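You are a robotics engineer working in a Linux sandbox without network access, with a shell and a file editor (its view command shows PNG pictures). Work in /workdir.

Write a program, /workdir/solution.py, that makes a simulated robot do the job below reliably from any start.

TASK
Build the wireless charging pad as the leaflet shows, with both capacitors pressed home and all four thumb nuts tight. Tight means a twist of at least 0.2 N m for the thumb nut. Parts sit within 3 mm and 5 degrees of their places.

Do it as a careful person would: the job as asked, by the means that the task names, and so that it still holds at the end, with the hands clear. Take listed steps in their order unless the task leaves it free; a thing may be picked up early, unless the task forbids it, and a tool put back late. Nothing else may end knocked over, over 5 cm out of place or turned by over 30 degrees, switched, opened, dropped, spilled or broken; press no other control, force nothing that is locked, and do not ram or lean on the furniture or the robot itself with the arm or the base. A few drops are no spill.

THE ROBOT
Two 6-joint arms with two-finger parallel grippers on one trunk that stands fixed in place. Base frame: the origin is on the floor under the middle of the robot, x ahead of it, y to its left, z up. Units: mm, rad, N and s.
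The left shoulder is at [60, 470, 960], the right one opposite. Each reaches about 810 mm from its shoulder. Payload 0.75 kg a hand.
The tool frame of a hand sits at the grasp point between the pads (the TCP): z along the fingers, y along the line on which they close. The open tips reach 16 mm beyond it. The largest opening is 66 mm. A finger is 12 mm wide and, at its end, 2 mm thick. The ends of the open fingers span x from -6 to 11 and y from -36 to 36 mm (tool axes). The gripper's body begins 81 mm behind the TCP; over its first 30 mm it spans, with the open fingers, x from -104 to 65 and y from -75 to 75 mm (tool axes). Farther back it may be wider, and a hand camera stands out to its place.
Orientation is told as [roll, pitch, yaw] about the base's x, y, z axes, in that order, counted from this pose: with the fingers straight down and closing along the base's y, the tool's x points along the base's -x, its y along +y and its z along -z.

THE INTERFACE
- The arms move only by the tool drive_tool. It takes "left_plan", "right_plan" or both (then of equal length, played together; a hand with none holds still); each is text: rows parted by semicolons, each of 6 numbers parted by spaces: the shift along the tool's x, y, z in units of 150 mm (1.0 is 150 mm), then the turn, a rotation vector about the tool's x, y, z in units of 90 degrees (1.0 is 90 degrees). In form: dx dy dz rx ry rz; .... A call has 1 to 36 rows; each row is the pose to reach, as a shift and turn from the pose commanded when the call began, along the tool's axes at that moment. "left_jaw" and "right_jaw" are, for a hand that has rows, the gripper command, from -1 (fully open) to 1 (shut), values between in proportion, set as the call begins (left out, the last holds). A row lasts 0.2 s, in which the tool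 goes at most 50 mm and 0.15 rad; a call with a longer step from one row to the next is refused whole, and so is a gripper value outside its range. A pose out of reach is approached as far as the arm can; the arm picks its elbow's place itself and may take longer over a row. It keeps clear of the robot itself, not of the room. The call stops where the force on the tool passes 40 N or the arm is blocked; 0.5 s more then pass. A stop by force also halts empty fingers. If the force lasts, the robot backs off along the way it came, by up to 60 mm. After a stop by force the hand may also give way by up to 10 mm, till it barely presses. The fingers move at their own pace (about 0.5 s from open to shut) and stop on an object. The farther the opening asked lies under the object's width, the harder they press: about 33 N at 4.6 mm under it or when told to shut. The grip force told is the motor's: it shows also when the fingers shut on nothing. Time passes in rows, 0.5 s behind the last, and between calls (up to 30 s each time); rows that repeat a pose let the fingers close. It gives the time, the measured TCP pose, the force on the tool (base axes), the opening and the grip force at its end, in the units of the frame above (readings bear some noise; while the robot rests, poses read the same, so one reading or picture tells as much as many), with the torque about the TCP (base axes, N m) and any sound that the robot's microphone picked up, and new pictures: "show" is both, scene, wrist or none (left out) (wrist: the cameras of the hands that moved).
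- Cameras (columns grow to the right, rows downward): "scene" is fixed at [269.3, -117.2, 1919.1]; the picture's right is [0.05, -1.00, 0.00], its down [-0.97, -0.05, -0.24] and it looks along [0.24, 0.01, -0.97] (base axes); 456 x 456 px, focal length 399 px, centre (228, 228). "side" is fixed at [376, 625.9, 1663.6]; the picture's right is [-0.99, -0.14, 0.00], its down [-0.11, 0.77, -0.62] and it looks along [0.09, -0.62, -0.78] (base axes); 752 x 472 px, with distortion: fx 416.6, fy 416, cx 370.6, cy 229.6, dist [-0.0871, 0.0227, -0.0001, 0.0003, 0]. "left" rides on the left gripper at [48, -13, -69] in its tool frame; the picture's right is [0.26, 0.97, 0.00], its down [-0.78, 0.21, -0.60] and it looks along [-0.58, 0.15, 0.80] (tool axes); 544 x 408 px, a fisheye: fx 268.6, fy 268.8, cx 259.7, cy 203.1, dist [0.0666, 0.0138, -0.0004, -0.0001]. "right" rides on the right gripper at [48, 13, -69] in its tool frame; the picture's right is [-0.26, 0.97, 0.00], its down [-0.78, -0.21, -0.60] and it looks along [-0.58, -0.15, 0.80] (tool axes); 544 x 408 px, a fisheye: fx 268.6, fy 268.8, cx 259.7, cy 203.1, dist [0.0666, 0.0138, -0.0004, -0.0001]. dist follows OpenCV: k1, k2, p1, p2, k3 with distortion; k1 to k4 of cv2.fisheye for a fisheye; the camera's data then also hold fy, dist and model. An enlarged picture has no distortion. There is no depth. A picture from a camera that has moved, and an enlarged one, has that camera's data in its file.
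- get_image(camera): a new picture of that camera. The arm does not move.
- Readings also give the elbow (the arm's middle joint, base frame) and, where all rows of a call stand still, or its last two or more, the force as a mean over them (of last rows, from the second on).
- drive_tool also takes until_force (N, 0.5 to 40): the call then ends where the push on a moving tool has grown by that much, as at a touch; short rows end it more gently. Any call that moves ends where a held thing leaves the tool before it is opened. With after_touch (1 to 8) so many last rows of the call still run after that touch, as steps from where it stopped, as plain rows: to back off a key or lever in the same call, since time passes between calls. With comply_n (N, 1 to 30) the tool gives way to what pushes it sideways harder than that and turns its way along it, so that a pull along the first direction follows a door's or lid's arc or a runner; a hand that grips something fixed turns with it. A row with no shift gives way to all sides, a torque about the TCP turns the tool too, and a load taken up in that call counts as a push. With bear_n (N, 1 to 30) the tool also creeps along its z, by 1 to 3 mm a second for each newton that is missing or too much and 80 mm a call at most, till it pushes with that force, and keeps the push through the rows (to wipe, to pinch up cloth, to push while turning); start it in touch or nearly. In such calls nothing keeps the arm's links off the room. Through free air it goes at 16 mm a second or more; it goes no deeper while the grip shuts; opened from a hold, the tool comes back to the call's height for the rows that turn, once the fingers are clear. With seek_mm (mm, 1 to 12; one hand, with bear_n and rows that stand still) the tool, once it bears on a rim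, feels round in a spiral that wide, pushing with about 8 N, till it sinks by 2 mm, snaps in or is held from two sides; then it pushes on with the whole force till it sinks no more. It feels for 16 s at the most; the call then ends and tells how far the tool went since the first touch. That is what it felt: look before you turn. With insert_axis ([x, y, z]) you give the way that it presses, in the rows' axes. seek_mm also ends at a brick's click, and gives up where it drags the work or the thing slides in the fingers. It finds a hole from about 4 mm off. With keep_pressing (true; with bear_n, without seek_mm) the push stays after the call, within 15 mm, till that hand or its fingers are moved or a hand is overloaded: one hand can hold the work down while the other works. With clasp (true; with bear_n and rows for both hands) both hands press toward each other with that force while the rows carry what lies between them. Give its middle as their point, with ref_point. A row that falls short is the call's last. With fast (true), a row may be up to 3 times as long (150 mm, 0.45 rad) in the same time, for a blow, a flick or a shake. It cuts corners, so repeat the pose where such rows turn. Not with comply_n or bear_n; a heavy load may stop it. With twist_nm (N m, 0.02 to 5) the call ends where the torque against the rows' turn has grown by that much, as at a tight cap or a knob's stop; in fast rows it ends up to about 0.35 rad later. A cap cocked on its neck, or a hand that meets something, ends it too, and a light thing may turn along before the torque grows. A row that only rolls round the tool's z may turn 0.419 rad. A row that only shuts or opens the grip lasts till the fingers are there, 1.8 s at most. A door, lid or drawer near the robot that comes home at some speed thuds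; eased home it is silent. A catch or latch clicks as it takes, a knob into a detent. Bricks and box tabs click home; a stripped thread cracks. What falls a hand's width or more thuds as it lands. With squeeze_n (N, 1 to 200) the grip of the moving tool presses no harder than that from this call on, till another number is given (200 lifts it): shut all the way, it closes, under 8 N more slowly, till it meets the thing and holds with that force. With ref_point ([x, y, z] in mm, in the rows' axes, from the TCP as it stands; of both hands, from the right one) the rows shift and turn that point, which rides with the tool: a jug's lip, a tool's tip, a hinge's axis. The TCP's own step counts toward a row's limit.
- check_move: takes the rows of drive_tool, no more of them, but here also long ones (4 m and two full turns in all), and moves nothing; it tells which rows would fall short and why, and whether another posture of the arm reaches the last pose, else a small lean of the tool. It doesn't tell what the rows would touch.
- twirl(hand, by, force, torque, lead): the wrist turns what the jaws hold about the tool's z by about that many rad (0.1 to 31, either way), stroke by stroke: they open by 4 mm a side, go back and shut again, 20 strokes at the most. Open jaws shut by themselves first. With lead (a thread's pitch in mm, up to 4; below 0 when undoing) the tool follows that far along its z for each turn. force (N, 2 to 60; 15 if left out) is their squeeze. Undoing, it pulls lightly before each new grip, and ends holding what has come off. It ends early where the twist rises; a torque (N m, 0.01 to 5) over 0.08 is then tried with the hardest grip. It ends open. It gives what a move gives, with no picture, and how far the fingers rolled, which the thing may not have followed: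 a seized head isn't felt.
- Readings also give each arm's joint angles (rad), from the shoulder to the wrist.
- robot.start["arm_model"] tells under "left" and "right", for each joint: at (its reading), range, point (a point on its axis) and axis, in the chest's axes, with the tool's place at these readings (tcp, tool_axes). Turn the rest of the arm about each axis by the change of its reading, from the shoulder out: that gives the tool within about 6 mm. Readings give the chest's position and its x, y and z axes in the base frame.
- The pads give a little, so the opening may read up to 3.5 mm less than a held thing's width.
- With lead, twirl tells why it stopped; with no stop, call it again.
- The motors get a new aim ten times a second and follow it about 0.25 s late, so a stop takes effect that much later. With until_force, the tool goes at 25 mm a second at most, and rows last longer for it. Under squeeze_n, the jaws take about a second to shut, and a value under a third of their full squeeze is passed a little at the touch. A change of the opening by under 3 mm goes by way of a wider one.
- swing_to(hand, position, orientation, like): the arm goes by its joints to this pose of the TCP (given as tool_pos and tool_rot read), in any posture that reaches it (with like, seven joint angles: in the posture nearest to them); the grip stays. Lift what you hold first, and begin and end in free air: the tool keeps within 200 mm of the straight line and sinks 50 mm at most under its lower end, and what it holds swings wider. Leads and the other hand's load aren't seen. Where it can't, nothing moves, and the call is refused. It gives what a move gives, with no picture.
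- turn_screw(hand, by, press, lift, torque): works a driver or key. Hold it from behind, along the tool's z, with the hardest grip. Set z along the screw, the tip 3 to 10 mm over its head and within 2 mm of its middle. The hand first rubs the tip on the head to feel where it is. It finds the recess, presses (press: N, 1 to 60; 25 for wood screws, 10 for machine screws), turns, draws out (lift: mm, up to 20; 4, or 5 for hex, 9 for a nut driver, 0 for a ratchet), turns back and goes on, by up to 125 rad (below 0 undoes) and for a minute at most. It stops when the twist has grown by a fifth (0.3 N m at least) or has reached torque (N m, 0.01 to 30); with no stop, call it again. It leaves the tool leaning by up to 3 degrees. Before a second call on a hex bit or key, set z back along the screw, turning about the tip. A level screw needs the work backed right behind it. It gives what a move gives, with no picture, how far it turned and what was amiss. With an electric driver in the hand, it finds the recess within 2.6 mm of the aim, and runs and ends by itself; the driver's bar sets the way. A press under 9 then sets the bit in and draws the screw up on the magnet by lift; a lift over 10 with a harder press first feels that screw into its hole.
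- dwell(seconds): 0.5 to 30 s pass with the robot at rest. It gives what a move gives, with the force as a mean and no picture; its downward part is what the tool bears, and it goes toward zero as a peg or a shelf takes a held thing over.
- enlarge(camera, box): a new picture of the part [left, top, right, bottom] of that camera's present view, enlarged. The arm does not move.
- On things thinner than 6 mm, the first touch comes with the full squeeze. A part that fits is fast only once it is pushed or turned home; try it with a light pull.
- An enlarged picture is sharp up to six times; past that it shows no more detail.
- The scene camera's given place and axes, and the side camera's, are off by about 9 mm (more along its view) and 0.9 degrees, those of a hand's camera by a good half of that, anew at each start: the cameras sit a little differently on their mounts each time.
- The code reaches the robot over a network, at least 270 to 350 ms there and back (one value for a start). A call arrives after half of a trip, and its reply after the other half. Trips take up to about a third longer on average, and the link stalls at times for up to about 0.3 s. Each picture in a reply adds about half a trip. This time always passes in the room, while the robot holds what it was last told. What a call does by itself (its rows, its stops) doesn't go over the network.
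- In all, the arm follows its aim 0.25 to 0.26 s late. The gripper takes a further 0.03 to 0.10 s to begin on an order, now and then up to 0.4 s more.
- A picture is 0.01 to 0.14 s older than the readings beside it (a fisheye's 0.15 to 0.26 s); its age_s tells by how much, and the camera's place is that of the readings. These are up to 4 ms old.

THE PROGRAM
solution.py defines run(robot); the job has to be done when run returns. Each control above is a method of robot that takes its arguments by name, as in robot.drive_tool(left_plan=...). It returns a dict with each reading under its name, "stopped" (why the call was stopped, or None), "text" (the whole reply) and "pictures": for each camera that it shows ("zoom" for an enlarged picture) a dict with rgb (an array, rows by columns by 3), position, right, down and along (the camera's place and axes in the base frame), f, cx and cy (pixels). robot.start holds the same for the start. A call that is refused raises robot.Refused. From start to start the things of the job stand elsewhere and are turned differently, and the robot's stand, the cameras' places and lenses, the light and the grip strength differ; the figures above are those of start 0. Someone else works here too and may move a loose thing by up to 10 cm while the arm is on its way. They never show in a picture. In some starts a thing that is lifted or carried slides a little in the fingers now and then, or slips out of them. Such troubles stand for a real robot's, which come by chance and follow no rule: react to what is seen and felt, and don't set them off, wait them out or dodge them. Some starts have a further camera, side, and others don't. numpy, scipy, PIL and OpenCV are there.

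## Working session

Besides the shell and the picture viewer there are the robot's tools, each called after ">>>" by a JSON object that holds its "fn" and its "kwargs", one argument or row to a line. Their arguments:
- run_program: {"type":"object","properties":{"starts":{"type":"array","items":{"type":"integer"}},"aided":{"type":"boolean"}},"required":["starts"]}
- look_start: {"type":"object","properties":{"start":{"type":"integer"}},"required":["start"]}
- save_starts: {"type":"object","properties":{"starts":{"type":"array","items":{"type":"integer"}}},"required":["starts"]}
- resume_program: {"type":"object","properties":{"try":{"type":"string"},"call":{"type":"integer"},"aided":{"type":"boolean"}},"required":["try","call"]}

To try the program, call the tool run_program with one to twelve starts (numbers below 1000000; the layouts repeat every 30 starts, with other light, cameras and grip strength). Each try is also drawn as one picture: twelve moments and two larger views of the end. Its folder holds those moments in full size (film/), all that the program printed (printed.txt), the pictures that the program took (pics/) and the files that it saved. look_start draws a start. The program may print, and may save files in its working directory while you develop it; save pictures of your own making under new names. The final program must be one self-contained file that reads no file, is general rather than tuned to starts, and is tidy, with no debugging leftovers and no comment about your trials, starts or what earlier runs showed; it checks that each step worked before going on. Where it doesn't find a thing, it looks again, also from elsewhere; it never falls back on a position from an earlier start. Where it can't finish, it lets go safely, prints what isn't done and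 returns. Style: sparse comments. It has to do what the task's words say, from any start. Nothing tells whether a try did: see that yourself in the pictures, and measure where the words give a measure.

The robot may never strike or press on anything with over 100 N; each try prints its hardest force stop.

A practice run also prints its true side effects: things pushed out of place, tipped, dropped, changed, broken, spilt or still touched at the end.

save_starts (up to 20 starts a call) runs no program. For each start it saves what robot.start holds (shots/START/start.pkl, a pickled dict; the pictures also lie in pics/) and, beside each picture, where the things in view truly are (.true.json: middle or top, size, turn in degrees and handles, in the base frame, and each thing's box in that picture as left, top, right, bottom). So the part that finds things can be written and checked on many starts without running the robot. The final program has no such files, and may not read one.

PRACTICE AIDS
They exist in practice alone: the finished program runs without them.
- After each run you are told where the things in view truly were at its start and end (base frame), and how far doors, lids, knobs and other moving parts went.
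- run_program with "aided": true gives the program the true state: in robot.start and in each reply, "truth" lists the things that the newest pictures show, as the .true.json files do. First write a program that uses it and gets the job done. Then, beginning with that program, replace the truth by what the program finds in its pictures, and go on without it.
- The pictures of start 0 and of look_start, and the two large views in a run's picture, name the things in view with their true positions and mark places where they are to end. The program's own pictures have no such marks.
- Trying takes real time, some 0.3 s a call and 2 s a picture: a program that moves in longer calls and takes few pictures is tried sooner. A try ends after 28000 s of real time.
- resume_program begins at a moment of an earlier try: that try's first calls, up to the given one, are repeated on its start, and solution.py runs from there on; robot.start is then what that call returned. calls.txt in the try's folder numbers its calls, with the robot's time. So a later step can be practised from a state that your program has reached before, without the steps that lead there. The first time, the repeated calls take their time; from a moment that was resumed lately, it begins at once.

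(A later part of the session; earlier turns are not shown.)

```bash
cd /workdir && cat src/10_arm.py src/20_sight.py
```

```text
"""Builds the wireless charging pad. Units: mm, rad, N."""
import copy
import itertools

import cv2
import numpy as np
from scipy import ndimage
from scipy.optimize import least_squares, linear_sum_assignment
from scipy.spatial.transform import Rotation

PI = np.pi
DEG = PI / 180
UP = np.array([0., 0., 1.])
BENCH = 740.


class Trouble(Exception):
    """A step did not work out."""


class Stopped(Trouble):
    """The robot ended a move early."""


# ---------------------------------------------------------------- rigid motions

def rot_x(a):
    c, s = np.cos(a), np.sin(a)
    return np.array([[1, 0, 0], [0, c, -s], [0, s, c]])


def rot_y(a):
    c, s = np.cos(a), np.sin(a)
    return np.array([[c, 0, s], [0, 1, 0], [-s, 0, c]])


def rot_z(a):
    c, s = np.cos(a), np.sin(a)
    return np.array([[c, -s, 0], [s, c, 0], [0, 0, 1]])


def rot_exp(v):
    return cv2.Rodrigues(np.array(v, float))[0]


def rot_log(R):
    v = np.array([R[2, 1] - R[1, 2], R[0, 2] - R[2, 0], R[1, 0] - R[0, 1]]) / 2
    sine, cosine = norm(v), (R[0, 0] + R[1, 1] + R[2, 2] - 1) / 2
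    if cosine < -.9:
        return Rotation.from_matrix(R[:3, :3]).as_rotvec()
    return v * (np.arctan2(sine, cosine) / sine if sine > 1e-9 else 1)


def pose(p=(0, 0, 0), R=None):
    T = np.eye(4)
    T[:3, 3] = p
    if R is not None:
        T[:3, :3] = R
    return T


def flat(x, y, z, yaw=0.):
    return pose((x, y, z), rot_z(yaw))


def inv(T):
    return pose(-T[:3, :3].T @ T[:3, 3], T[:3, :3].T)


def apply(T, P):
    return np.asarray(P, float) @ T[:3, :3].T + T[:3, 3]


def shifted(T, d):
    return pose(T[:3, 3] + d, T[:3, :3])


def raised(T, dz):
    return shifted(T, UP * dz)


def nudged(T, step):
    return pose(T[:3, 3] + step[:3], rot_exp(step[3:]) @ T[:3, :3])


def difference(T, start):
    return np.r_[T[:3, 3] - start[:3, 3], rot_log(T @ inv(start))]


def mean_pose(poses):
    return nudged(poses[0], np.mean([difference(T, poses[0]) for T in poses], 0))


def yaw_of(T):
    return np.arctan2(T[1, 0], T[0, 0])


def tilt_of(T):
    return np.arccos(np.clip(T[2, 2], -1, 1))


def wrap(a, period=2 * PI):
    return (a + period / 2) % period - period / 2


def norm(v):
    return float(np.linalg.norm(v))


def unit(v):
    return v / np.maximum(np.linalg.norm(v, axis=-1, keepdims=True), 1e-9)


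def span(low, high, spacing):
    return np.linspace(low, high, int(np.ceil((high - low) / spacing)) + 1)


def gap(A, B):
    return norm(A[:2, 3] - B[:2, 3])


def alike(A, B, shift, turn):
    miss = difference(A, B)
    return norm(miss[:3]) < shift and norm(miss[3:]) < turn


def about(point, R):
    return pose(point - R @ point, R)


# ---------------------------------------------------------------- arm kinematics

SHOULDER = {'left': np.array([60., 470., 960.]), 'right': np.array([60., -470., 960.])}
UPPER, FORE, HAND = 305.85, 300., 199.7
DOWN = np.diag([-1., 1., -1.])
FLANGE = np.array([[0., 0., 1.], [0., 1., 0.], [-1., 0., 0.]])
STIFFNESS = np.array([65., 200., 120., 30., 32., 7.]) * 1000


def chain(side, q):
    """The tool's pose, and a point on each joint's axis with that axis."""
    A0 = rot_z(q[0])
    A1 = A0 @ rot_y(q[1])
    A2 = A1 @ rot_y(q[2])
    A3 = A2 @ rot_x(q[3])
    A4 = A3 @ rot_y(q[4])
    s = SHOULDER[side]
    e = s + UPPER * A1[:, 0]
    w = e + FORE * A2[:, 0]
    T = pose(w + HAND * A4[:, 0], A4 @ rot_x(q[5]) @ FLANGE)
    return T, np.array([s, s, e, w, w, w]), np.array([UP, A0[:, 1], A0[:, 1], A2[:, 0], A3[:, 1], A4[:, 0]])


def fk(side, q):
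    return chain(side, q)[0]


def jacobian(side, q):
    T, points, axes = chain(side, q)
    return np.vstack([np.cross(axes, T[:3, 3] - points).T, axes.T])


def ik(side, T):
    """The joint angles for a pose of the tool, or for an array of poses."""
    x, y, z = np.moveaxis(T[..., :3, 3] - HAND * T[..., :3, 2] - SHOULDER[side], -1, 0)
    bend = np.arccos(np.clip((x * x + y * y + z * z - UPPER ** 2 - FORE ** 2) / (2 * UPPER * FORE), -1, 1))
    waist = np.arctan2(y, x)
    lift = -np.arctan2(z, np.hypot(x, y)) - np.arctan2(FORE * np.sin(bend), UPPER + FORE * np.cos(bend))
    cw, sw, cp, sp = np.cos(waist), np.sin(waist), np.cos(lift + bend), np.sin(lift + bend)
    forearm = np.stack([cw * cp, sw * cp, -sp, -sw, cw, 0 * cw, cw * sp, sw * sp, cp], -1).reshape(np.shape(x) + (3, 3))
    M = forearm @ T[..., :3, :3] @ FLANGE.T
    return np.stack([waist, lift, bend, np.arctan2(M[..., 1, 0], -M[..., 2, 0]),
                     np.arccos(np.clip(M[..., 0, 0], -1, 1)), np.arctan2(M[..., 0, 1], M[..., 0, 2])], -1)


def tool_at(p, yaw=0., lean=0., cant=0.):
    """Fingers down, turned by yaw; lean swings the tips away from the camera's side, cant along the jaws."""
    return pose(p, rot_z(yaw) @ rot_y(-lean) @ rot_x(cant) @ DOWN)


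def weight_on(side, q):
    """The arm's own weight as each joint bears it, in rough proportion."""
    T, _, axes = chain(side, q)
    hand = axes @ np.cross(T[:3, 2], -UP)
    a, b = np.cos(q[1]), np.cos(q[1] + q[2])
    return np.array([0, .65 * a + .34 * b + .12 * hand[1], b, hand[3], hand[4], 0])


def between(side, A, B):
    """A straight way from A to B on which the wrist rolls within its range."""
    def split(T):
        q = ik(side, T)
        M = rot_z(-q[0]) @ T[:3, :3] @ DOWN
        axis = np.cross(UP, M[:, 2])
        swing = unit(axis) * tilt_of(M)
        roll = yaw_of(rot_exp(-swing) @ M)
        roll += 2 * PI * np.round((-q[5] - roll) / (2 * PI))
        return np.r_[T[:3, 3], swing, q[0], roll]

    a, b = split(A), split(B)

    def at(t):
        v = a + (b - a) * t
        return pose(v[:3], rot_z(v[6]) @ rot_exp(v[3:6]) @ rot_z(v[7]) @ DOWN)

    turn = np.hypot(abs(b[6] + b[7] - a[6] - a[7]), norm(b[3:6] - a[3:6]) + abs(b[6] - a[6]) * max(norm(a[3:6]), norm(b[3:6])))
    return at, norm(b[:3] - a[:3]), turn


def way(side, A, B, step):
    """The poses of the rows from A to B; the last rows are short."""
    at, length, turn = between(side, A, B)
    steps, last = [], 2.5
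    while sum(steps) < max(length, turn * step / .125, 1e-6):
        steps.append(min(last, step))
        last *= 2.2
    if len(steps) > 4:
        steps.append(steps[-1] / 3)
    return [at(t) for t in np.cumsum(steps[::-1]) / sum(steps)]


def within_reach(side, T):
    wrist = T[:3, 3] - HAND * T[:3, 2] - SHOULDER[side]
    return shifted(T, -unit(wrist) * max(norm(wrist) - 594, 0))


class Arm:
    """One soft arm. Its aims are set off by each joint's sag and friction, so that it stops where it is meant to."""

    SAG = np.array([0, 26., 11.9, 7.3, 7.3, 0]) / 1000
    PLAY = np.array([4.2, 13., 8.5, 2.4, 2., 4.8]) / 1000
    STILL = np.array([.5, .6, .8, 1.2, 1.5, 2.]) / 1000
    RUN_UP = np.array([18, 40, 30]) / 1000

    def __init__(self, robot, side):
        self.robot, self.side = robot, side
        self.offset, self.root = np.zeros(6), np.eye(4)
        self.bias, self.clicked = {1: np.zeros(6), -1: np.zeros(6)}, False
        self.load, self.gain, self.mounts = 0., np.ones(3), []
        self.note(robot.start)
        self.mount = self.told_mount
        self.aim, self.synced, self.parked = self.read.copy(), False, False

    def note(self, reply):
        side = self.side
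        self.reply = reply
        turn = Rotation.from_euler('xyz', reply[side + '_tool_rot']).as_matrix()
        self.read = pose(reply[side + '_tool_pos'], turn @ DOWN)
        self.width = float(reply[side + '_gripper_width'])
        heard = str(reply.get('heard'))
        self.clicked = ('snap' in heard or self.clicked) and 'pop' not in heard.split('snap')[-1]
        self.picture = (reply.get('pictures') or {}).get(side)
        if self.picture is not None:
            if len(self.mounts) < 10:
                self.mounts.append(inv(self.read) @ camera_pose(self.picture))
                self.told_mount = mean_pose(self.mounts)
            self.read = camera_pose(self.picture) @ inv(self.told_mount)
        self.q = ik(side, self.read)

    @property
    def tool(self):
        return self.root @ fk(self.side, self.q + self.offset)

    def joints_for(self, T):
        return ik(self.side, inv(self.root) @ T) - self.offset

    def give(self, q, force):
        return jacobian(self.side, q)[:3].T @ force / STIFFNESS

    def aim_for(self, q, sense=0., push=0.):
        sag = self.SAG * weight_on(self.side, q) + self.give(q, -UP * self.load - push)
        return fk(self.side, q - sag + sense * self.PLAY)

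    def senses(self, joints):
        """The way that each joint last went, row by row."""
        sense, turned = np.zeros(6), self.q
        for q in joints:
            moved = np.abs(q - turned) > self.STILL
            sense, turned = np.where(moved, np.sign(q - turned), sense), np.where(moved, q, turned)
            yield sense

    def aims_along(self, poses, push=0.):
        joints = self.joints_for(np.array(poses))
        return [self.aim_for(q, sense, push) for q, sense in zip(joints, self.senses(joints))]

    def rows_for(self, aims):
        rows = []
        for T in aims:
            D = inv(self.aim) @ T
            rows.append(' '.join('%.6f' % v for v in np.r_[D[:3, 3] / 150, rot_log(D) / (PI / 2)]))
        return '; '.join(rows)

    def sync(self):
        """Makes the commanded pose a known one. Needs free air."""
        T = self.aim_for(self.q)
        turn = Rotation.from_matrix(T[:3, :3] @ DOWN).as_euler('xyz')
        self.note(self.robot.swing_to(hand=self.side, position=T[:3, 3].tolist(), orientation=turn.tolist()))
        self.aim, self.synced = T, True

    def drive(self, aims, jaw=None, look=False, **options):
        aims = close_steps(self.aim, aims + aims[-1:] * (1 + look), 147. if options.get('fast') else 49.)
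        self.parked = False
        for k in range(0, len(aims), 36):
            rows = aims[k:k + 36]
            call = {self.side + '_plan': self.rows_for(rows), **options}
            if jaw is not None:
                call[self.side + '_jaw'] = float(np.clip(1 - jaw / 33, -1, 1))
            if look and k + 36 >= len(aims):
                call['show'] = 'wrist'
            self.note(self.robot.drive_tool(**call))
            self.aim = rows[-1]
            if self.reply['stopped']:
                self.aim, self.synced = self.read.copy(), False
                raise Stopped(self.reply['stopped'])
            if 'out of reach' in self.reply['text']:
                self.aim, self.synced = self.aim_for(self.q), False
                raise Trouble('the %s arm fell short' % self.side)

    def follow(self, poses, push=0., **options):
        self.drive(self.aims_along(poses, push), **options)

    def move(self, goal, step=30., **options):
        self.follow(way(self.side, self.tool, goal, step), **options)

    def rise(self, height, **options):
        self.move(within_reach(self.side, raised(self.tool, height)), 15., **options)

    def home_in(self, goal, onward, **options):
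        """Comes down on the goal by a run-up that leaves the joints set to sink so far onward,
        and learns by how much that misses."""
        low, q, high = (self.joints_for(raised(goal, z)) for z in (-onward, 0, 12))
        elbow, (_, points, axes) = 1 if low[2] > high[2] else -1, chain(self.side, high)
        slant = np.cross(points[3] - points[:3], axes[:3]).T @ (self.RUN_UP * (1, 1, elbow))
        run_up = [12 * UP + t * slant for t in (1, 1, 1, .75, .5, .25, 0)] + [8 * UP, 4 * UP, 0 * UP]
        *_, sense = self.senses(self.joints_for(np.array([shifted(goal, d) for d in run_up])))
        end = self.aim_for(q + self.bias[elbow], np.r_[1, 1, elbow, sense[3:]])
        clear = [raised(self.tool, z) for z in span(0, max(goal[2, 3] + 16 - self.tool[2, 3], 0), 8)[1:]]
        aims = self.aims_along(clear) if clear else []
        self.drive(aims + close_steps((aims or [self.aim])[-1], [shifted(end, d) for d in run_up], 16.), **options)
        self.bias[elbow] = np.clip(self.bias[elbow] + .35 * np.clip(q - self.q, -.006, .006), -.01, .01)
        log('home', self.side[0], elbow, difference(self.tool, goal) * K, 'bias', self.bias[elbow] * 1000, 'q2 %.2f' % self.q[2])

    def sink(self, depth, **options):
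        self.drive([raised(self.aim, -z) for z in span(0, depth, 4.5)[1:]], **options)

    def push_harder(self, force):
        self.drive([fk(self.side, ik(self.side, self.aim) + self.give(self.q, force))] * 2)

    def relax(self):
        self.drive([self.aim_for(self.q)])

    def set_jaws(self, opening, **options):
        self.drive([self.aim] * 3, jaw=opening, **options)


def close_steps(start, aims, longest=49.):
    """Splits rows that are longer than a row may be."""
    out = []
    for T in aims:
        d, w = T[:3, 3] - start[:3, 3], rot_log(T @ inv(start))
        n = int(max(norm(d), norm(w) * 333) / longest) + 1
        out += [pose(start[:3, 3] + d * k / n, rot_exp(w * k / n) @ start[:3, :3]) for k in range(1, n)] + [T]
        start = T
    return out


def camera_pose(picture):
    axes = np.array([picture['right'], picture['down'], picture['along']], float).T
    return pose(picture['position'], Rotation.from_matrix(axes).as_matrix())


# ---------------------------------------------------------------- shapes

# Colour as the cameras show it, and how much its brightness varies.
LOOKS = {
    'ground': ((130, 160, 160), .3), 'plate': ((150, 150, 148), .5), 'black': ((35, 35, 35), .4),
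    'ferrite': ((85, 83, 83), .35), 'white': ((235, 228, 212), .25), 'steel': ((165, 168, 165), .6),
    'gold': ((170, 120, 25), .4), 'red': ((185, 50, 45), .3), 'beige': ((222, 208, 155), .25),
    'copper': ((170, 90, 50), .3), 'hole': ((65, 62, 55), .4), 'eyelet': ((125, 122, 110), .3),
    'finger': ((48, 48, 47), .4), 'tint': ((105, 145, 150), .1), 'tray': ((125, 148, 180), .3),
    'mat': ((122, 160, 142), .2), 'pink': ((220, 168, 172), .3), 'floor': ((205, 190, 165), .7),
    'unknown': ((1, 1, 1), 99.)}
LOOK_INDEX = {name: k for k, name in enumerate(LOOKS)}
OPPONENT = np.array([[1 / 3, 1 / 3, 1 / 3], [1, -1, 0], [0, -1, 1]], np.float32)
LOOK_TONE = np.log(np.array([v[0] for v in LOOKS.values()]) + 12.) @ OPPONENT.T
LOOK_SPREAD = np.array([v[1] for v in LOOKS.values()])


def block(look, x, y, z, top=None):
    """A box between the given bounds; top gives other bounds in x and y for its upper face."""
    def ring(x, y, z):
        return [[x[0], y[0], z], [x[1], y[0], z], [x[1], y[1], z], [x[0], y[1], z]]
    return look, np.array([ring(x, y, z[0]), ring(*(top or (x, y)), z[1])], float)


def rod(look, x, y, *levels, sides=20):
    """A round, convex solid through the given (radius, height) levels."""
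    a = (np.arange(sides) + .5) * 2 * PI / sides
    grow = 2 / (1 + np.cos(PI / sides))
    return look, np.array([np.c_[x + grow * r * np.cos(a), y + grow * r * np.sin(a), np.full(sides, z)] for r, z in levels])


def disc(look, x, y, radius, z, sides=16):
    return rod(look, x, y, (radius, z - .01), (radius, z + .01), sides=sides)


def placed(T, solids):
    return [(look, apply(T, rings)) for look, rings in solids]
< truncated lines 409-414 >
        self.solids = solids
        self.corners = np.vstack([rings.reshape(-1, 3) for _, rings in solids])
        self.radius = np.linalg.norm(self.corners, axis=1).max()
        self.planes, self.balls, edges, first = [], [], [], 0
        for index, (_, rings) in enumerate(solids):
            k, n = rings.shape[:2]
            after, middle = np.roll(rings, -1, 1), rings.mean((0, 1))
            sides = np.cross(after[1:] - rings[:-1], rings[1:] - after[:-1]).reshape(-1, 3)
            ends = np.cross(rings - middle, after - middle).sum(1)[[0, -1]]
            on = np.vstack([(rings[:-1] + after[1:]).reshape(-1, 3) / 2, rings[[0, -1]].mean(1)])
            normals = unit(np.vstack([sides, ends]))
            normals *= np.sign(((on - middle) * normals).sum(1))[:, None]
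            self.planes.append((normals, (normals * on).sum(1)))
            self.balls.append(np.r_[middle, np.linalg.norm(rings - middle, axis=2).max()])
            corner = first + np.arange(k * n).reshape(k, n)
            face = np.vstack([np.full(n, (k - 1) * n), np.arange((k - 1) * n).reshape(k - 1, n), np.full(n, (k - 1) * n + 1)])
            a, b = np.r_[corner.ravel(), corner[:-1].ravel()], np.r_[np.roll(corner, -1, 1).ravel(), corner[1:].ravel()]
            left, right = np.r_[face[:-1].ravel(), face[1:-1].ravel()], np.r_[face[1:].ravel(), np.roll(face[1:-1], 1, 1).ravel()]
            edges.append(np.c_[a, b, np.full(len(a), index), normals[left], normals[right]])
            first += k * n
        edges, self.balls = np.vstack(edges), np.array(self.balls)
        self.looks = np.array([LOOK_INDEX[look] for look, _ in solids])
        ends = edges[:, :2].astype(int)
        length = np.linalg.norm(np.diff(self.corners[ends], axis=1)[:, 0], axis=1)
        count = np.where(length > .3, np.ceil(length / spacing / np.maximum(1, length / 60)), 0).astype(int)
        which = np.repeat(np.arange(len(edges)), count)
        self.ends, self.share = ends[which], np.concatenate([(np.arange(c) + .5) / c for c in count if c])[:, None]
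        a, b = self.corners[self.ends[:, 0]], self.corners[self.ends[:, 1]]
        self.points, self.tangents = a + (b - a) * self.share, unit(b - a)
        self.owner, self.faces = edges[which, 2].astype(int), edges[which, 3:].reshape(-1, 2, 3)

    def hit(self, eye, rays, depth):
        """Yields, solid by solid, the rays that meet it sooner than their depth says, with its normals there. Updates the depths."""
        to = self.balls[:, :3] - eye
        near = to @ rays.T > np.sqrt(np.maximum((to ** 2).sum(1) - self.balls[:, 3] ** 2, 0))[:, None]
        near[(to ** 2).sum(1) < self.balls[:, 3] ** 2] = True
        for index in np.flatnonzero(near.any(1)):
            normals, offsets = self.planes[index]
            some = np.flatnonzero(near[index])
            slope = normals @ rays[some].T + 1e-12
            t = (offsets - normals @ eye)[:, None] / slope
            entries = np.where(slope < 0, t, -np.inf)
            entry = entries.max(0)
            good = (entry < np.where(slope < 0, np.inf, t).min(0)) & (entry > 0) & (entry < depth[some])
            if good.any():
                depth[some[good]] = entry[good]
                yield index, some[good], normals[entries[:, good].argmax(0)]


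# ---------------------------------------------------------------- pictures

def tone(rgb):
    """Brightness, red less green and blue less green, as logarithms."""
    return np.log(rgb + np.float32(12)) @ OPPONENT.T


class View:
    """A picture, the camera's pose, and the shapes (with their poses) that may hide things in it."""

    def __init__(self, picture, camera, others=(), gain=(1., 1., 1.)):
        self.rgb = cv2.GaussianBlur(np.ascontiguousarray(picture['rgb'], np.uint8), (0, 0), .6)
        self.camera, self.others, self.gain = camera, list(others), np.float32(gain)
        self.focal = np.array([picture['f'], picture.get('fy', picture['f'])], float)
        self.centre = np.array([picture['cx'], picture['cy']], float)
        self.fisheye = picture.get('model') == 'fisheye'
        self.dist = np.r_[np.array(picture['dist'] if self.fisheye else [0.])[::-1], 1.]
        self.size, self.veiled = np.array(self.rgb.shape[1::-1]), False

    def among(self, shapes):
        view = copy.copy(self)
        view.others = self.others + list(shapes)
        return view

    @property
    def eye(self):
        return self.camera[:3, 3]

    def project(self, points):
        P = (points - self.eye) @ self.camera[:3, :3]
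        r = np.hypot(P[..., 0], P[..., 1]) + 1e-9
        angle = np.minimum(np.arctan2(r, P[..., 2]), 1.5)
        out = angle * np.polyval(self.dist, angle ** 2) if self.fisheye else np.tan(angle)
        return P[..., :2] * (out / r)[..., None] * self.focal + self.centre

    def rays(self, pixels):
        p = (np.asarray(pixels, float) - self.centre) / self.focal
        r = np.hypot(p[..., 0], p[..., 1]) + 1e-9
        angles = np.linspace(0, 1.5, 400)
        angle = np.interp(r, angles * np.polyval(self.dist, angles ** 2), angles) if self.fisheye else np.arctan(r)
        return np.concatenate([p * (np.sin(angle) / r)[..., None], np.cos(angle)[..., None]], -1) @ self.camera[:3, :3].T

    def inside(self, pixels, margin=3):
        return ((pixels > margin) & (pixels < self.size - 1 - margin)).all(-1) & (np.linalg.norm((pixels - self.centre) / self.focal, axis=-1) < 1.12)

    def sample(self, pixels):
        return cv2.remap(self.rgb, pixels.astype(np.float32), None, cv2.INTER_LINEAR, borderMode=cv2.BORDER_REPLICATE) * self.gain

    def colours(self, points, slack=6.):
        """The colours at a grid of points, and which of these are in the picture with nothing known before them."""
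        pixels = self.project(points)
        low, high = (np.clip(v(pixels, (0, 1)), 0, self.size) for v in (np.min, np.max))
        step = 4. if (high - low).max() > 200 else 2.
        coarse = np.dstack(np.meshgrid(*(np.arange(a - step, b + 2 * step, step) for a, b in zip(low, high))))
        depth = np.minimum(self.cast(self.rays(coarse).reshape(-1, 3), self.others)[2], 9999).reshape(coarse.shape[:2])
        depth = cv2.remap(cv2.erode(np.float32(depth), np.ones((3, 3))), np.float32((pixels - low) / step + 1), None, cv2.INTER_NEAREST)
        return self.sample(pixels), self.inside(pixels) & (depth > np.linalg.norm(points - self.eye, axis=-1) - slack)

    def cast(self, rays, shapes):
        """For each ray: which of the shapes it meets first, the solid, the distance, its look and how far that faces up."""
        n = len(rays)
        which, solid, depth = np.full(n, -1), np.full(n, -1), np.full(n, np.inf)
        look, facing = np.full(n, LOOK_INDEX['ground']), np.ones(n)
        middle = unit(rays.sum(0))
        cone = np.arccos(min((rays @ middle).min(initial=1), 1))
        for k, (shape, T) in enumerate(shapes):
            to = T[:3, 3] - self.eye
            if norm(to) > shape.radius and np.arccos(min(unit(to) @ middle, 1)) > cone + np.arcsin(shape.radius / norm(to)):
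                continue
            for index, some, normals in shape.hit(apply(inv(T), self.eye), rays @ T[:3, :3], depth):
                which[some], solid[some], look[some], facing[some] = k, index, shape.looks[index], normals @ T[2, :3]
        return which, solid, depth, look, facing


class Outline:
    """The edges of a shape that a view should show, and the change of colour across each. Doubtful ones, between
    things of like colour, may go from light to dark either way; in the hand's shade any sharp step will do."""

    def __init__(self, view, shape, T, limit=700, doubtful=False):
        self.view, self.shape = view, shape
        self.shaded = view.veiled or doubtful and norm(T[:3, 3] - view.eye) < 200
        sight = unit(shape.points - apply(inv(T), view.eye))
        front = np.einsum('nfk,nk->nf', shape.faces, sight) < 0
        crease = front.all(1) & ((shape.faces[:, 0] * shape.faces[:, 1]).sum(1) < .8)
        across = np.cross(shape.tangents, sight)
        some = np.flatnonzero((crease | (front[:, 0] != front[:, 1])) & (np.linalg.norm(across, axis=1) > .15))
        some = some[view.inside(view.project(apply(T, shape.points[some])))]
        points, across = apply(T, shape.points[some]), unit(across[some]) @ T[:3, :3].T
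        distance = np.linalg.norm(points - view.eye, axis=1)
        offsets = np.array([-1, 1, -3, 3])[:, None, None] * across * (distance[:, None] * .8 / view.focal[0])
        rays = unit(points + offsets - view.eye).reshape(-1, 3)
        which, solid, depth, look, facing = (v.reshape(4, -1) for v in view.cast(rays, [(shape, T)] + view.others))
        seen = ((which[:2] == 0) & (solid[:2] == shape.owner[some])).any(0) & (depth[:2] > distance * .93).all(0)
        seen &= ~((which > 0) & (depth < distance * .97)).any(0)
        change = LOOK_TONE[look[1]] - LOOK_TONE[look[0]]
        change[:, 0] += .35 * (np.maximum(facing[1], 0) - np.maximum(facing[0], 0))
        spread = np.where(look[0] == look[1], .22, np.hypot(LOOK_SPREAD[look[0]], LOOK_SPREAD[look[1]]))
        spread = np.c_[spread, np.full((len(some), 2), .09)]
        sure = np.linalg.norm(change / spread, axis=1) > 1.2
        plain = np.where(look[0] == look[1], sure & (LOOK_TONE[look[0], 0] > 4.3), sure | doubtful)
        keep = np.flatnonzero(seen & (plain | self.shaded) & (spread[:, 0] < 9))
        keep = keep[np.unique(np.linspace(0, len(keep) - 1, min(len(keep), limit)).astype(int))] if len(keep) else keep
        self.index, self.change, self.spread, self.sure = some[keep], change[keep], spread[keep], sure[keep]
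        self.points, self.across = shape.points[self.index], across[keep] @ T[:3, :3]
        self.tangents, self.distance = shape.tangents[self.index], distance[keep]

    def __len__(self):
        return len(self.index)

    def agreement(self, before, after):
        found, wanted = tone(after) - tone(before), self.change / self.spread
        size = np.linalg.norm(wanted, axis=1) + 1e-6
        match = (found / self.spread * wanted).sum(-1) / size
        sure = np.clip(match / (.5 * size), 0, 1) * (match / (np.linalg.norm(found / self.spread, axis=-1) + 1e-6)) ** 2
        if self.shaded:
            step = np.linalg.norm(after - before, axis=-1) / (6 + .07 * (after + before).mean(-1))
            return np.minimum(step, 1) * (.6 + .4 * sure * self.sure)
        if self.sure.all():
            return sure
        off_colour = ((found - self.change)[..., 1:] ** 2).sum(-1)
        return np.where(self.sure, sure, .7 * np.minimum(np.abs(found[..., 0]) / .15, 1) * np.exp(-off_colour / .012))

    def scores(self, poses, width=2.):
        """A quick, rough measure of how well each of many poses suits the picture."""
        view, poses = self.view, np.array(poses)
        span = self.across * (self.distance * width / view.focal[0])[:, None]
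        colours = []
        for side in (-1, 1):
            points = (self.points + side * span) @ poses[:, :3, :3].transpose(0, 2, 1) + poses[:, None, :3, 3]
            colours.append(view.sample(view.project(points)))
        return self.agreement(*colours).mean(1)

    def search(self, T, reach):
        """Looks across each edge for the step in colour that suits it best."""
        view, points = self.view, apply(T, self.points)
        pixels = view.project(points)
        along = unit(view.project(points + .1 * self.tangents @ T[:3, :3].T) - pixels)
        normal = along[:, ::-1] * (1, -1)
        normal *= np.sign(((view.project(points + .1 * self.across @ T[:3, :3].T) - pixels) * normal).sum(1))[:, None]
        steps = np.arange(-np.ceil(reach) - 2.5, np.ceil(reach) + 2.6, .5)
        line = pixels[:, None] + steps[:, None] * normal[:, None]
        colour = np.mean([view.sample(line + k * along[:, None]) for k in steps_to(1 + self.shaded, 1)], 0)
        slope = np.linalg.norm(colour[:, 2:] - colour[:, :-2], axis=2)
        before, here, after = slope[:, 2:-4], slope[:, 3:-3], slope[:, 4:-2]
        merit = self.agreement(colour[:, 1:-7].transpose(1, 0, 2), colour[:, 7:-1].transpose(1, 0, 2)).T
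        merit *= (here >= before) & (here > after) & (here > 3 - self.shaded)
        if self.shaded:
            merit *= here > 1.5 * ndimage.minimum_filter1d(slope, 13, mode='nearest')[:, 3:-3]
        best = (merit * (1 + .2 * here / (here.max(1, keepdims=True) + 1)) / (1 + (steps[4:-4] / reach) ** 2)).argmax(1)
        pick = np.arange(len(best)), best
        fine = .25 * (after - before)[pick] / np.maximum((2 * here - before - after)[pick], 1e-6)
        self.normal, self.merit = normal, np.where(merit[pick] > .2, merit[pick], 0)
        self.found = pixels + normal * (steps[4:-4][best] + np.clip(fine, -.25, .25))[:, None]

    def errors(self, T):
        """Each edge's distance from what was found, and its slope by a shift and a turn of the shape."""
        points = apply(T, self.points)
        pixels = self.view.project(points + .05 * np.vstack([np.zeros(3), np.eye(3)])[:, None])
        slope = ((pixels[1:] - pixels[0]) * self.normal).sum(2).T / .05
        return ((self.found - pixels[0]) * self.normal).sum(1), np.c_[slope, np.cross(points - T[:3, 3], slope)]


def grid(*axes):
    return np.array(list(itertools.product(*axes)), float)


def steps_to(limit, step):
    return np.arange(-(limit // step), limit // step + 1) * step


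def belief(*spreads):
    """The weight of a guess at a pose that is good to the given shifts and turns."""
    return np.diag(1 / np.array(spreads, float) ** 2)


class Fit:
    """A shape's pose that suits the edges in some views; support is the share of them that was found."""

    def __init__(self, views, shape, guess, prior, reach=8., start=None, doubtful=False):
        T = guess if start is None else start
        self.pose, self.support, self.count, self.weight, self.outlines = T, 0., 0, prior, []
        for reaches in ([reach, reach * .7, reach * .45], [3., 2., 2.]):
            outlines = [o for o in (Outline(view, shape, T, doubtful=doubtful) for view in views) if len(o)]
            if sum(map(len, outlines)) < 8:
                return
            for width in np.maximum(reaches, 2.):
                for outline in outlines:
                    outline.search(T, width)
                merit = np.concatenate([o.merit for o in outlines])
                for _ in range(3):
                    error, slope = (np.concatenate(v) for v in zip(*(o.errors(T) for o in outlines)))
                    trust = merit / (1 + (error / (.3 * width)) ** 2) ** 2
                    trust /= (1 + len(error) / 100) * (width / 4) ** 2
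                    weight = slope.T @ (slope * trust[:, None]) + prior
                    T = nudged(T, np.linalg.solve(weight, slope.T @ (trust * error) - prior @ difference(T, guess)))
        self.pose, self.weight, self.outlines, self.count = T, weight, outlines, len(error)
        self.support = float(np.mean((merit > 0) * np.exp(-(error / 1.2) ** 2)))
```

```bash
cd /workdir && cat src/30_parts.py src/45_detect.py
```

```text
# ---------------------------------------------------------------- the things

PLATE, STUD_TOP = 11., 57.
STUDS = [(-70., 74.), (-70., -74.), (70., 74.), (70., -74.)]
POCKETS = [flat(0, 0, 0, PI / 6 + k * PI / 3) @ flat(47, 0, 0) for k in range(6)]
PLATE_CORNERS = np.array([[-90., -90, 0], [138, -90, 0], [138, 90, 0], [-90, 90, 0]])
FRONT_EDGE, LANE = -220., 130.
WORK_X, FAR_X, OVERHANGS = 390., 425., (42., 12.)
NUT_WIDTH, PITCH, STEPS_A_TURN = 24.7, 1., 48


def base_solids():
    """The origin is on the plate's top under the post; x points to the sockets."""
    solids = [block('plate', (-89.4, 136.6), (-89.1, 89.1), (-1.5, 0)), rod('white', 0, 0, (10, 0), (10, 28), (7, 30))]
    bracket = [block('black', (25.35, 27.95), (-10.45, 10.45), (0, 4.8), ((26, 27.95), (-10.45, 10.45)))]
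    bracket += [block('black', (15, 27.95), (7.85 * s, 10.45 * s), (0, 4.8), ((15, 27.95), (8.5 * s, 10.45 * s))) for s in (-1, 1)]
    for pocket in POCKETS:
        solids += placed(pocket, bracket) + placed(pocket @ flat(0, 0, 0, PI), bracket)
    for x, y in STUDS:
        solids.append(rod('steel', x, y, (3, 0), (3, 55), (2, STUD_TOP), sides=10))
    for s in (-1, 1):
        solids += [rod('white', 96, 16 * s, (6.1, 0), (6.1, 12), sides=14),
                   rod('gold', 96, 16 * s, (2.9, 12), (2.9, 21.8), (1.9, 22.8), sides=10),
                   block('black', (111.7, 128.3), (60 * s - 21.3, 60 * s + 21.3), (0, 6.9))]
    return solids


def tray_solids(y0, y1):
    """The trays, the bench and the backdrop have their origin on the bench, midway between the trays."""
    return ([block('tray', (-169, 139), (y0 + 1, y1 - 1), (0, 5))]
            + [block('tray', x, (y0, y1), (0, 11)) for x in ((-170, -167), (137, 140))]
            + [block('tray', (-170, 140), y, (0, 11)) for y in ((y0, y0 + 3), (y1 - 3, y1))])


def backdrop_solids():
    """The leaflet, the trays of leads and the cloth, which are only to be kept clear of."""
    return [block('unknown', (168, 420), (-212, 212), (0, 270), ((305, 420), (-212, 212))),
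            block('unknown', (262, 420), (-470, 470), (0, 20)), rod('unknown', 255, 665, (170, 0), (130, 50))]


def fingers(width):
    wedge = block('finger', (-16, 16.6), (4, 19.8), (-25, 16), ((-1.2, 8.7), (0, 1.7)))
    knuckle = block('unknown', (-22, 22), (4.5, 38), (-36, -23), ((-16.5, 17.2), (3, 21)))
    root = block('unknown', (-30, 22), (4.5, 38), (-70, -36))
    return Shape([s for side in (-1, 1) for s in placed(pose((0, side * width / 2, 0), np.diag([1, side, 1])), [wedge, knuckle, root])], 1.)


def coil_solids():
    solids = [rod('copper', 0, 0, (69.4, 3.6), (69.4, 4.8), (68.4, 5.8), sides=40), rod('beige', 0, 0, (74, 0), (74, 3.6), sides=40),
              disc('beige', 0, 0, 28.5, 5.8, 28), rod('beige', 0, 0, (17.8, 3.6), (17.8, 24), sides=24),
              disc('hole', 0, 0, 10.6, 24, 20), block('beige', (70, 106), (-27.8, 27.8), (0, 3.2))]
    return solids + [disc('eyelet', 96, y, 7, 3.7) for y in (-16, 16)]


BASE = Shape(base_solids())
TRAYS = [Shape(tray_solids(LANE, 400) + [block('pink', (x - 12, x + 12), (332, 382), (5, 13)) for x in (25, 95)], 3.),
         Shape(tray_solids(-400, -LANE) + [block('pink', (-26.5, 108.5), (y - 4.5, y + 4.5), (5, 19)) for y in (-220, -310)]
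               + [rod('black', x, -178 - 58 * k, (2.4, 5), (2.4, 15), sides=8) for x in (-85, -137) for k in range(4)], 3.)]
TABLE = Shape([block('mat', (FRONT_EDGE, 420), (-800, 800), (-1, 0))], .5)
FLOOR = Shape([block('floor', (-2000, 0), (-2000, 2000), (-101, -100))], 50.)
BACKDROP = Shape(backdrop_solids(), 50.)
STAND = Shape([block('unknown', (0, 176), (-700, 700), (BENCH, 838))], 100.)
PINCH = np.array([3.7, 0., 16.])
HALF_TURNS = [pose(R=R) for R in (np.eye(3), rot_z(PI), rot_x(PI), rot_y(PI))]
SPINS = [flat(0, 0, 0, a) for a in np.arange(24) * PI / 12]


def pinches(closing, width, depths, leans, centres=((0, 0, 0),)):
    """Grasps as (tool in the part's frame, width, cost). The jaws close along y of the given axes; the tips
    pass the centre by the depth. Later depths and centres are the less favoured."""
    return [(pose(centre, closing @ rot_y(lean) @ DOWN) @ pose(UP * depth - PINCH), width, .5 * i + .7 * (j > 0))
            for lean in leans for i, depth in enumerate(depths) for j, centre in enumerate(centres)]


class Kind:
    """A kind of part. Its first solid is the one to look for, by its hue and by whether it is light or dark.
    turns leave it as it is; rests are the directions in it that can point up; entry is the height over
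    a seat at which it first meets the base, stop that to which it slides freely, and slack how far it may be off as it enters;
    sure is the share of its edges that shows it to be there."""

    def __init__(self, name, solids, hue, shade, turns, rests, grasps, seats, entry, stop, slack, weight, sure=.48):
        self.name, self.shape, self.hue, self.shade = name, Shape(solids, 1.), hue, shade
        self.turns, self.rests, self.seats = np.array(turns), np.array(rests, float), seats
        self.grasps, self.widths, self.costs = (np.array(v) for v in zip(*grasps))
        self.entry, self.stop, self.slack, self.weight, self.sure = entry, stop, slack, weight, sure
        self.round = len(turns) >= len(SPINS)

    def lying(self, up):
        """Its pose on the level z = 0 with that direction up."""
        R = rot_exp(unit(np.cross(up, UP)) * np.arccos(up[2])) if up[2] > -.99 else rot_x(PI)
        return pose(-UP * (self.shape.corners @ up).min(), R)

    def nearest(self, T, like):
        """Of the poses in which it is the same as in T, the one nearest to another."""
        T = max(T @ self.turns, key=lambda P: np.sum(P[:3, :3] * like[:3, :3]))
        return T @ flat(0, 0, 0, yaw_of(inv(T) @ like)) if self.round else T


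ALL_ROUND, UPRIGHT = np.arange(-180, 180, 7.5) * DEG, steps_to(48, 6) * DEG
ALONG_X, ALONG_Y = rot_z(PI / 2), np.eye(3)
BAR = Kind(
    'ferrite bar', [block('ferrite', (-24.9, 24.9), (-7.4, 7.4), (-5.9, 5.9))], 'grey', -1, HALF_TURNS, [UP, (0, 1, 0)],
    pinches(ALONG_Y, 15, (4, 2, -.5), UPRIGHT, [(0, 0, 0), (6, 0, 0), (-6, 0, 0)])
    + pinches(rot_x(PI / 2), 12, (4, 2), UPRIGHT) + pinches(ALONG_X, 50, (3.5, 1.5), steps_to(90, 7.5) * DEG),
    [raised(T, 6) for T in POCKETS], 4.8, 0., .9, .45, .62)
COIL = Kind(
    'coil', coil_solids(), 'copper', 0, [np.eye(4)], [UP],
    [g for spin in SPINS for g in pinches(spin[:3, :3], 35.5, (6, 3), steps_to(40, 8) * DEG, [(0, 0, 15)])],
    [flat(0, 0, 12)], 18., 0., 1.8, 2.5)
CAPACITOR = Kind(
    'capacitor', [block('red', (-20.8, 20.8), (-9.75, 9.75), (-14.8, 14.8))]
    + [block('steel', (x - 1, x + 1), (-2.5, 2.5), (-21, -14.8)) for x in (-15, 15)], 'red', 0, HALF_TURNS[:2],
    [UP, (0, 1, 0), (1, 0, 0), -UP],
    pinches(ALONG_X, 42, (7, 3, -3), ALL_ROUND) + pinches(ALONG_Y, 20, (7, 3, -3), ALL_ROUND),
    [flat(120, y, 22, PI / 2) for y in (-60, 60)], 6., 0., .9, .3, .64)
SPACER = Kind(
    'spacer', [rod('white', 0, 0, (7.95, -20), (7.95, 20))] + [disc('eyelet', 0, 0, 3.6, z) for z in (-20, 20)], 'grey', 1,
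    [spin @ flip for spin in SPINS for flip in HALF_TURNS[::2]], [UP, (1, 0, 0)],
    pinches(ALONG_Y, 16, (5, 2.5, -4), steps_to(90, 6) * DEG),
    [flat(x, y, 20) for x, y in STUDS], STUD_TOP, 0., 1.1, .1)
COVER = Kind(
    'cover', [block('black', (-6.8, 6.8), (-24.4, 24.4), (4, 21.5)), block('tint', (-84, 84), (-88, 88), (0, 4))], 'grey', -1,
    HALF_TURNS[:2], [UP],
    pinches(ALONG_X, 16, (6, 3), UPRIGHT, [(0, 0, 13)]) + pinches(ALONG_Y, 50, (6, 3), UPRIGHT, [(0, 0, 13)]),
    [flat(0, 0, 40)], 17., 0., 1.5, 1.4)
NUT = Kind(
    'thumb nut', [rod('gold', 0, 0, (12.3, -3), (12.3, 7), sides=24), rod('gold', 0, 0, (7, -7), (7, -3), sides=16)]
    + [disc('black', 0, 0, 3.3, z) for z in (-7, 7)], 'gold', 0, SPINS, [UP],
    pinches(ALONG_Y, NUT_WIDTH, (5, 3, 0), ALL_ROUND, [(0, 0, 2)]),
    [flat(x, y, 51) for x, y in STUDS], 13., 7., 1.1, .3)
CAPACITOR_BODY, HANDLE = Shape(CAPACITOR.shape.solids[:1]), Shape(COVER.shape.solids[:1])
LEAFLET_ORDER = [BAR, COIL, CAPACITOR, SPACER, COVER, NUT]
POST_GRASPS = np.array([T for spin in SPINS for T, _, _ in pinches(spin[:3, :3], 20, (6,), UPRIGHT, [(0, 0, 16)])])


class Part:
    """One part: where it is, and once it is in place, its seat on the base."""

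    def __init__(self, kind, T, lies_flat=True):
        self.kind, self.pose, self.flat = kind, T, lies_flat
        self.seat, self.height, self.tight, self.misses, self.fresh = None, 0., False, [], False


# ---------------------------------------------------------------- finding the trays and the parts

HUES = {'mat': (-.165, -.085), 'tray': (-.105, .075), 'grey': (0, -.02), 'red': (.9, -.06), 'gold': (.25, -.92),
        'copper': (.45, -.32), 'pink': (.22, .03), 'beige': (.07, -.28)}


def share_of(hue, tones):
    """How surely each tone is of that hue and of no other."""
    odds = {}
    for name, (a, b) in HUES.items():
        spread = .045 + .18 * np.hypot(a, b)
        odds[name] = (1 + ((tones[..., 1] - a) ** 2 + (tones[..., 2] - b) ** 2) / (8 * spread ** 2)) ** -6
    return odds[hue] / sum(odds.values())


def worth(view, points):
    """A view counts for more the nearer it is and the steeper it looks down."""
    sight = view.eye - points
    return np.maximum(sight[..., 2], 0) ** 3 / (sight ** 2).sum(-1) ** 2.5 * 1e5


def evidence(views, points, hue, shade=0):
    """How far the views agree on the hue at a grid of points; with a shade, also on its being lighter or darker than round about."""
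    total, weights = np.zeros(points.shape[:2]), np.zeros(points.shape[:2])
    for view in views:
        rows, columns = np.nonzero(view.inside(view.project(points[::6, ::6])) & (worth(view, points[::6, ::6]) > .04))
        if len(rows):
            window = np.s_[max(6 * rows.min() - 6, 0):6 * rows.max() + 7, max(6 * columns.min() - 6, 0):6 * columns.max() + 7]
            colours, seen = view.colours(points[window])
            tones = tone(colours)
            share, weight = share_of(hue, tones), seen * worth(view, points[window])
            if shade:
                about = cv2.medianBlur(np.uint8(tones[..., 0] * 40), 31) / 40
                share *= np.clip(.5 + shade * (tones[..., 0] - about) / .3, 0, 1)
            total[window] += share * weight
            weights[window] += weight
    return np.float32(total / (weights + .02))


def match(image, outlines, step, ring=6.):
    """For each place of some outlines: the mean of the image inside them, less most of that just outside."""
    half = int((np.abs(np.vstack(outlines)).max() + ring) / step) + 2
    inside = np.zeros((2 * half + 1,) * 2, np.uint8)
    for outline in outlines:
        cv2.fillConvexPoly(inside, cv2.convexHull(np.int32(np.round((outline / step + half) * 8))), 1, cv2.LINE_8, 3)
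    outside = cv2.dilate(inside, round_kernel(int(ring / step))) - inside
    return cv2.filter2D(image, -1, np.float32(inside / inside.sum() - .7 * outside / outside.sum()), borderType=cv2.BORDER_CONSTANT)


def find_fixtures(views, near):
    """The places of the two trays and of the bench."""
    points = level_grid(near, (330, 600), BENCH + 6, 4.)
    blue, found = evidence(views, points, 'tray'), []
    outlines = [tray.solids[0][1][0, :, :2] for tray in TRAYS]
    for yaw in steps_to(15, 1) * DEG:
        _, score, _, (i, j) = cv2.minMaxLoc(match(blue, [outline @ rot_z(yaw)[:2, :2].T for outline in outlines], 4., 16.))
        found.append((score, flat(*points[j, i, :2], BENCH, yaw)))
    middle, places = max(found, key=lambda v: v[0])[1], {}
    bare, views = views, [view.among([(TABLE, middle)]) for view in views]
    for tray, outline in zip(TRAYS, outlines):
        centre, found = outline.mean(0), []
        for yaw in yaw_of(middle) + steps_to(12, 1.5) * DEG:
            scores = match(blue, [(outline - centre) @ rot_z(yaw)[:2, :2].T], 4., 16.)
            scores[np.linalg.norm(points - apply(middle, np.r_[centre, 0]), axis=2) > 110] = 0
            _, score, _, (i, j) = cv2.minMaxLoc(scores)
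            found.append((score, flat(*points[j, i, :2], BENCH, yaw) @ flat(*-centre, 0)))
        guess = max(found, key=lambda v: v[0])[1]
        fits = [Fit(views, tray, guess, belief(30, 30, .3, .001, .001, .08), reach) for reach in (7., 14.)]
        fit = max(fits, key=lambda fit: fit.support)
        if fit.support < .3:
            raise Trouble('a tray was not found')
        places[tray] = fit.pose
    middle = mean_pose(list(places.values()))
    views = [view.among(list(places.items()) + [(FLOOR, middle), (BACKDROP, middle)]) for view in bare]
    edge = Fit(views, TABLE, middle, belief(15, .1, .1, .0001, .0001, .02), 10.)
    return {TABLE: edge.pose if edge.support > .15 else middle, FLOOR: middle, **places}


def best_views(views, point, count=3):
    seeing = [view for view in views if view.inside(view.project(point), 15)]
    return sorted(seeing, key=lambda view: -worth(view, point))[:count]


def tidy(kind, T):
    """A round part's turn about its own axis can't be seen: it is taken as the one that has its y level."""
    if not kind.round:
        return T
    if abs(T[2, 2]) > .99:
        return T @ flat(0, 0, 0, -yaw_of(T) * np.sign(T[2, 2]))
    y = unit(np.cross(T[:3, 2], UP))
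    return pose(T[:3, 3], np.c_[np.cross(y, T[:3, 2]), y, T[:3, 2]])


def levelled(kind, T, relief):
    """The pose in which the part lies flat on what is under it, if there is such a one close by."""
    ups = np.vstack([kind.rests @ turn[:3, :3] for turn in kind.turns])
    up = ups[(ups @ T[2, :3]).argmax()]
    axis = T[:3, :3] @ up
    if axis[2] < np.cos(12 * DEG):
        return None
    T = pose(T[:3, 3], rot_exp(unit(np.cross(axis, UP)) * np.arccos(min(axis[2], 1))) @ T[:3, :3])
    corners = apply(T, kind.shape.corners)
    feet = corners[corners[:, 2] < corners[:, 2].min() + .5]
    ground = relief.under(feet.mean(0) + np.linspace(0, .9, 12)[:, None, None] * (feet - feet.mean(0)))
    drops = np.array([np.median(ground), ground.max()]) - feet[:, 2].min()
    drop = drops[np.abs(drops).argmin()]
    return raised(T, drop) if abs(drop) < 4.5 else None


def right_way_up(views, T):
    """Above 0 where the capacitor's print and legs are seen where T has them, below 0 where at the other end."""
    total = 0.
    for view, (side, turn) in itertools.product(views, ((1, np.eye(4)), (-1, HALF_TURNS[2]))):
        P = T @ turn
        sight = view.eye - apply(P, 14.8 * UP)
        facing, weight = P[:3, 2] @ unit(sight), side * min(250 / norm(sight), 1.5)
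        if facing > .2:
            colours, seen = view.colours(apply(P, level_grid((0, 0), (11, 6), 14.8, .75)))
            green = np.log(colours[..., 1] + 12.)
            pale = np.clip(green[6:11].mean(0) - green[[0, -1]].mean(0), -.3, 1.5)[seen.all(0)]
            total += weight * facing * np.clip((pale / facing - .25).sum() / seen.shape[1], -.25, .25)
        for x in (-15, 15) if abs(facing) < .6 else ():
            points = apply(P, grid(x + np.array([-4., 0, 4]), [0], (-17.5, -18.5, -19.5)).reshape(3, 3, 3))
            colours, seen = view.among([(CAPACITOR_BODY, P)]).colours(points, 3.)
            left, middle, right = tone(colours).mean(1) * (1, 2, 2)
            contrast = min(norm(middle - left), norm(middle - right), norm(middle - (left + right) / 2), .4)
            total += weight * seen.all() * .2 * (contrast - .07)
    return total


def credible(kind, fit, views, least):
    return fit.support > least and (kind is not CAPACITOR or right_way_up(views, fit.pose) > -.03)


def sits(kind, T, place, within=2.):
    """Whether a part in that pose is in its place, as far as it slides freely."""
    miss = difference(T, kind.nearest(place, T))
    within, askew = (3.5, .12) if kind is CAPACITOR else (within, .1 if kind.round else .055)
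    return norm(miss[:2]) < within and miss[2] < kind.stop + 1.8 and norm(miss[3:]) < askew


def sunk(kind, T, relief):
    """How deep the part would lie in what is under it."""
    points = apply(T, kind.shape.points[::3])
    return np.max(np.min([relief.under(points + d) for d in grid((-2, 2), (-2, 2), [0])], 0) - points[:, 2])


def fit_loose(views, kind, guesses, relief, reach=6.):
    """The best of the fits from some guesses, laid flat where that suits the views as well."""
    fits = sorted((Fit(views, kind.shape, T, belief(6, 6, 4, .25, .25, .3), reach, doubtful=True) for T in guesses),
                  key=lambda fit: -fit.support)
    best = None
    for fit in [fit for fit in fits[:3] if fit.support >= fits[0].support - .2]:
        fit.flat, level = False, levelled(kind, tidy(kind, fit.pose), relief)
        if level is not None:
            other = Fit(views, kind.shape, level, belief(5, 5, .3, .004, .004, .3), 3., doubtful=True)
            other.flat, other.support = True, other.support + .1
            fit = other if other.support > fit.support else fit
        if fit.count < 30 or sunk(kind, fit.pose, relief) > 4:
            fit.support = 0.
        fit.merit = fit.support + .1 * (abs(fit.pose[2, 2]) > .95)
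        best = fit if best is None or fit.merit > best.merit else best
    best.pose = tidy(kind, best.pose)
    return best


def fit_part(views, kind, guesses, relief, reach=6.):
    """As fit_loose, and with a capacitor the right way round."""
    fit = fit_loose(views, kind, guesses, relief, reach)
    if kind is CAPACITOR and fit.merit > .3:
        both = [fit, fit_loose(views, kind, [fit.pose @ HALF_TURNS[2]], relief, 3.)]
        fit = max(both, key=lambda fit: fit.support + 2 * right_way_up(views, fit.pose))
    return fit


def tumbled(views, centre):
    """Poses, at any slant, in which a capacitor's body touches the planes that graze its red patch in each view."""
    normals, offsets = [], []
    for view in views:
        count, patches = cv2.connectedComponents(np.uint8(share_of('red', tone(view.rgb * view.gain)) > .6))
        hits = cv2.remap(np.float32(patches), np.float32(view.project(level_grid(centre, 10, centre[2], 2))), None, cv2.INTER_NEAREST)
        if hits.any():
            pixels = np.argwhere(patches == np.bincount(np.int32(hits[hits > 0])).argmax())[:, ::-1]
            rays, sight = view.rays(pixels), unit(centre - view.eye)
            for angle in np.arange(16) * PI / 8:
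                out = rot_exp(sight * angle) @ unit(np.cross(sight, view.camera[:3, 0]))
                slopes = (rays @ out) / (rays @ sight)
                if view.inside(pixels[slopes.argmax()]):
                    normals.append(unit(out - slopes.max() * sight))
                    offsets.append(normals[-1] @ view.eye)
    if len(normals) < 12:
        return []
    normals, turns = np.array(normals), Rotation.random(6000, random_state=0).as_matrix()
    gaps = np.array(offsets) - normals @ centre - np.abs(normals @ turns) @ CAPACITOR_BODY.corners.max(0)
    shifts = gaps @ normals @ np.linalg.inv(normals.T @ normals + .01 * np.eye(3))
    misfit, found = np.minimum(np.abs(gaps - shifts @ normals.T), 4).sum(1), []
    for k in np.argsort(misfit)[:30]:
        if len(found) < 3 and all(np.abs(np.diag(turns[k].T @ T[:3, :3])).min() < .92 for T in found):
            found.append(pose(centre + shifts[k], turns[k]))
    return found


def find_parts(views, kind, count, centre, half, relief, keep_out, known):
    """Up to so many fits of parts of a kind in an area, other than the known ones, the best first."""
    step = 4. if kind is COIL else 2.
    points = level_grid(centre, half, 0., step)
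    floor, allowed = relief.floor(points), (relief.under(points, 4) > BENCH - 1) & (keep_out.under(points, 5) < BENCH)
    body, trials, images = kind.shape.solids[0][1].reshape(-1, 3), [], {}
    for up in kind.rests:
        height = 21 if kind is COVER else 39 if kind is SPACER and up[2] else 9
        if height not in images:
            images[height] = evidence(views, points + (floor + height)[..., None] * UP, kind.hue, kind.shade) * allowed
        yaws = [0.] if kind is COIL or (kind.round and up[2]) else np.arange(0, 180, 10) * DEG
        poses = [flat(0, 0, 0, yaw) @ kind.lying(up) for yaw in yaws]
        scores = np.array([match(images[height], [apply(T, body)[:, :2]], step) for T in poses])
        trials.append((poses, scores.max(0), scores.argmax(0)))
    points[..., 2] = floor
    score, fits = np.max([trial[1] for trial in trials], 0), []
    for _ in range(2 * count + 10):
        peak = np.unravel_index(score.argmax(), score.shape)
        if score[peak] < .2 or sum(fit.merit > .8 + score[peak] for fit in fits) >= count:
            break
        distance = np.linalg.norm(points[..., :2] - points[peak][:2], axis=2)
        near = [view.among((kind.shape, fit.pose) for fit in fits) for view in best_views(views, points[peak] + 15 * UP)]
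        guesses = []
        for poses, scores, which in trials:
            at = np.unravel_index(np.where(distance < 12, scores, -1).argmax(), score.shape)
            guesses += alternatives(near, kind, shifted(poses[which[at]], points[at]), relief)
        if kind is CAPACITOR:
            guesses += tumbled(near, points[peak] + 16 * UP)
        fit = fit_part(near, kind, guesses, relief)
        fit.merit += score[peak]
        score[distance < 12] = 0
        if fit.support > .45 and all(norm(fit.pose[:3, 3] - other.pose[:3, 3]) > 11 for other in fits + known):
            fits.append(fit)
            corners = apply(fit.pose, body)[:, :2] - points[0, 0, :2]
            covered = cv2.fillConvexPoly(np.zeros(score.shape, np.uint8), cv2.convexHull(np.int32(corners / step + .5)), 1)
            score[cv2.dilate(covered, round_kernel(2)) > 0] = 0
    return sorted(fits, key=lambda fit: -fit.merit)[:count]


def alternatives(views, kind, T, relief):
    """Guesses at a part's pose, given where its outline lies."""
    if kind is COIL:
        turned = [T @ flat(0, 0, 0, yaw) for yaw in np.arange(0, 360, 3) * DEG]
        tab = np.array([apply(other, grid((80, 88, 102), (-24, -5, 0, 5, 24), [3])) for other in turned])
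        beige = sum(share_of('beige', tone(view.sample(view.project(tab)))).mean(1) for view in views)
        return [turned[ndimage.uniform_filter1d(beige, 3, mode='wrap').argmax()]] if views else [T]
    if kind is COVER:
        return [T, raised(T, relief.under(apply(T, level_grid((0, 0), 80, 0, 4))).max() - T[2, 3])]
    return [T]
```

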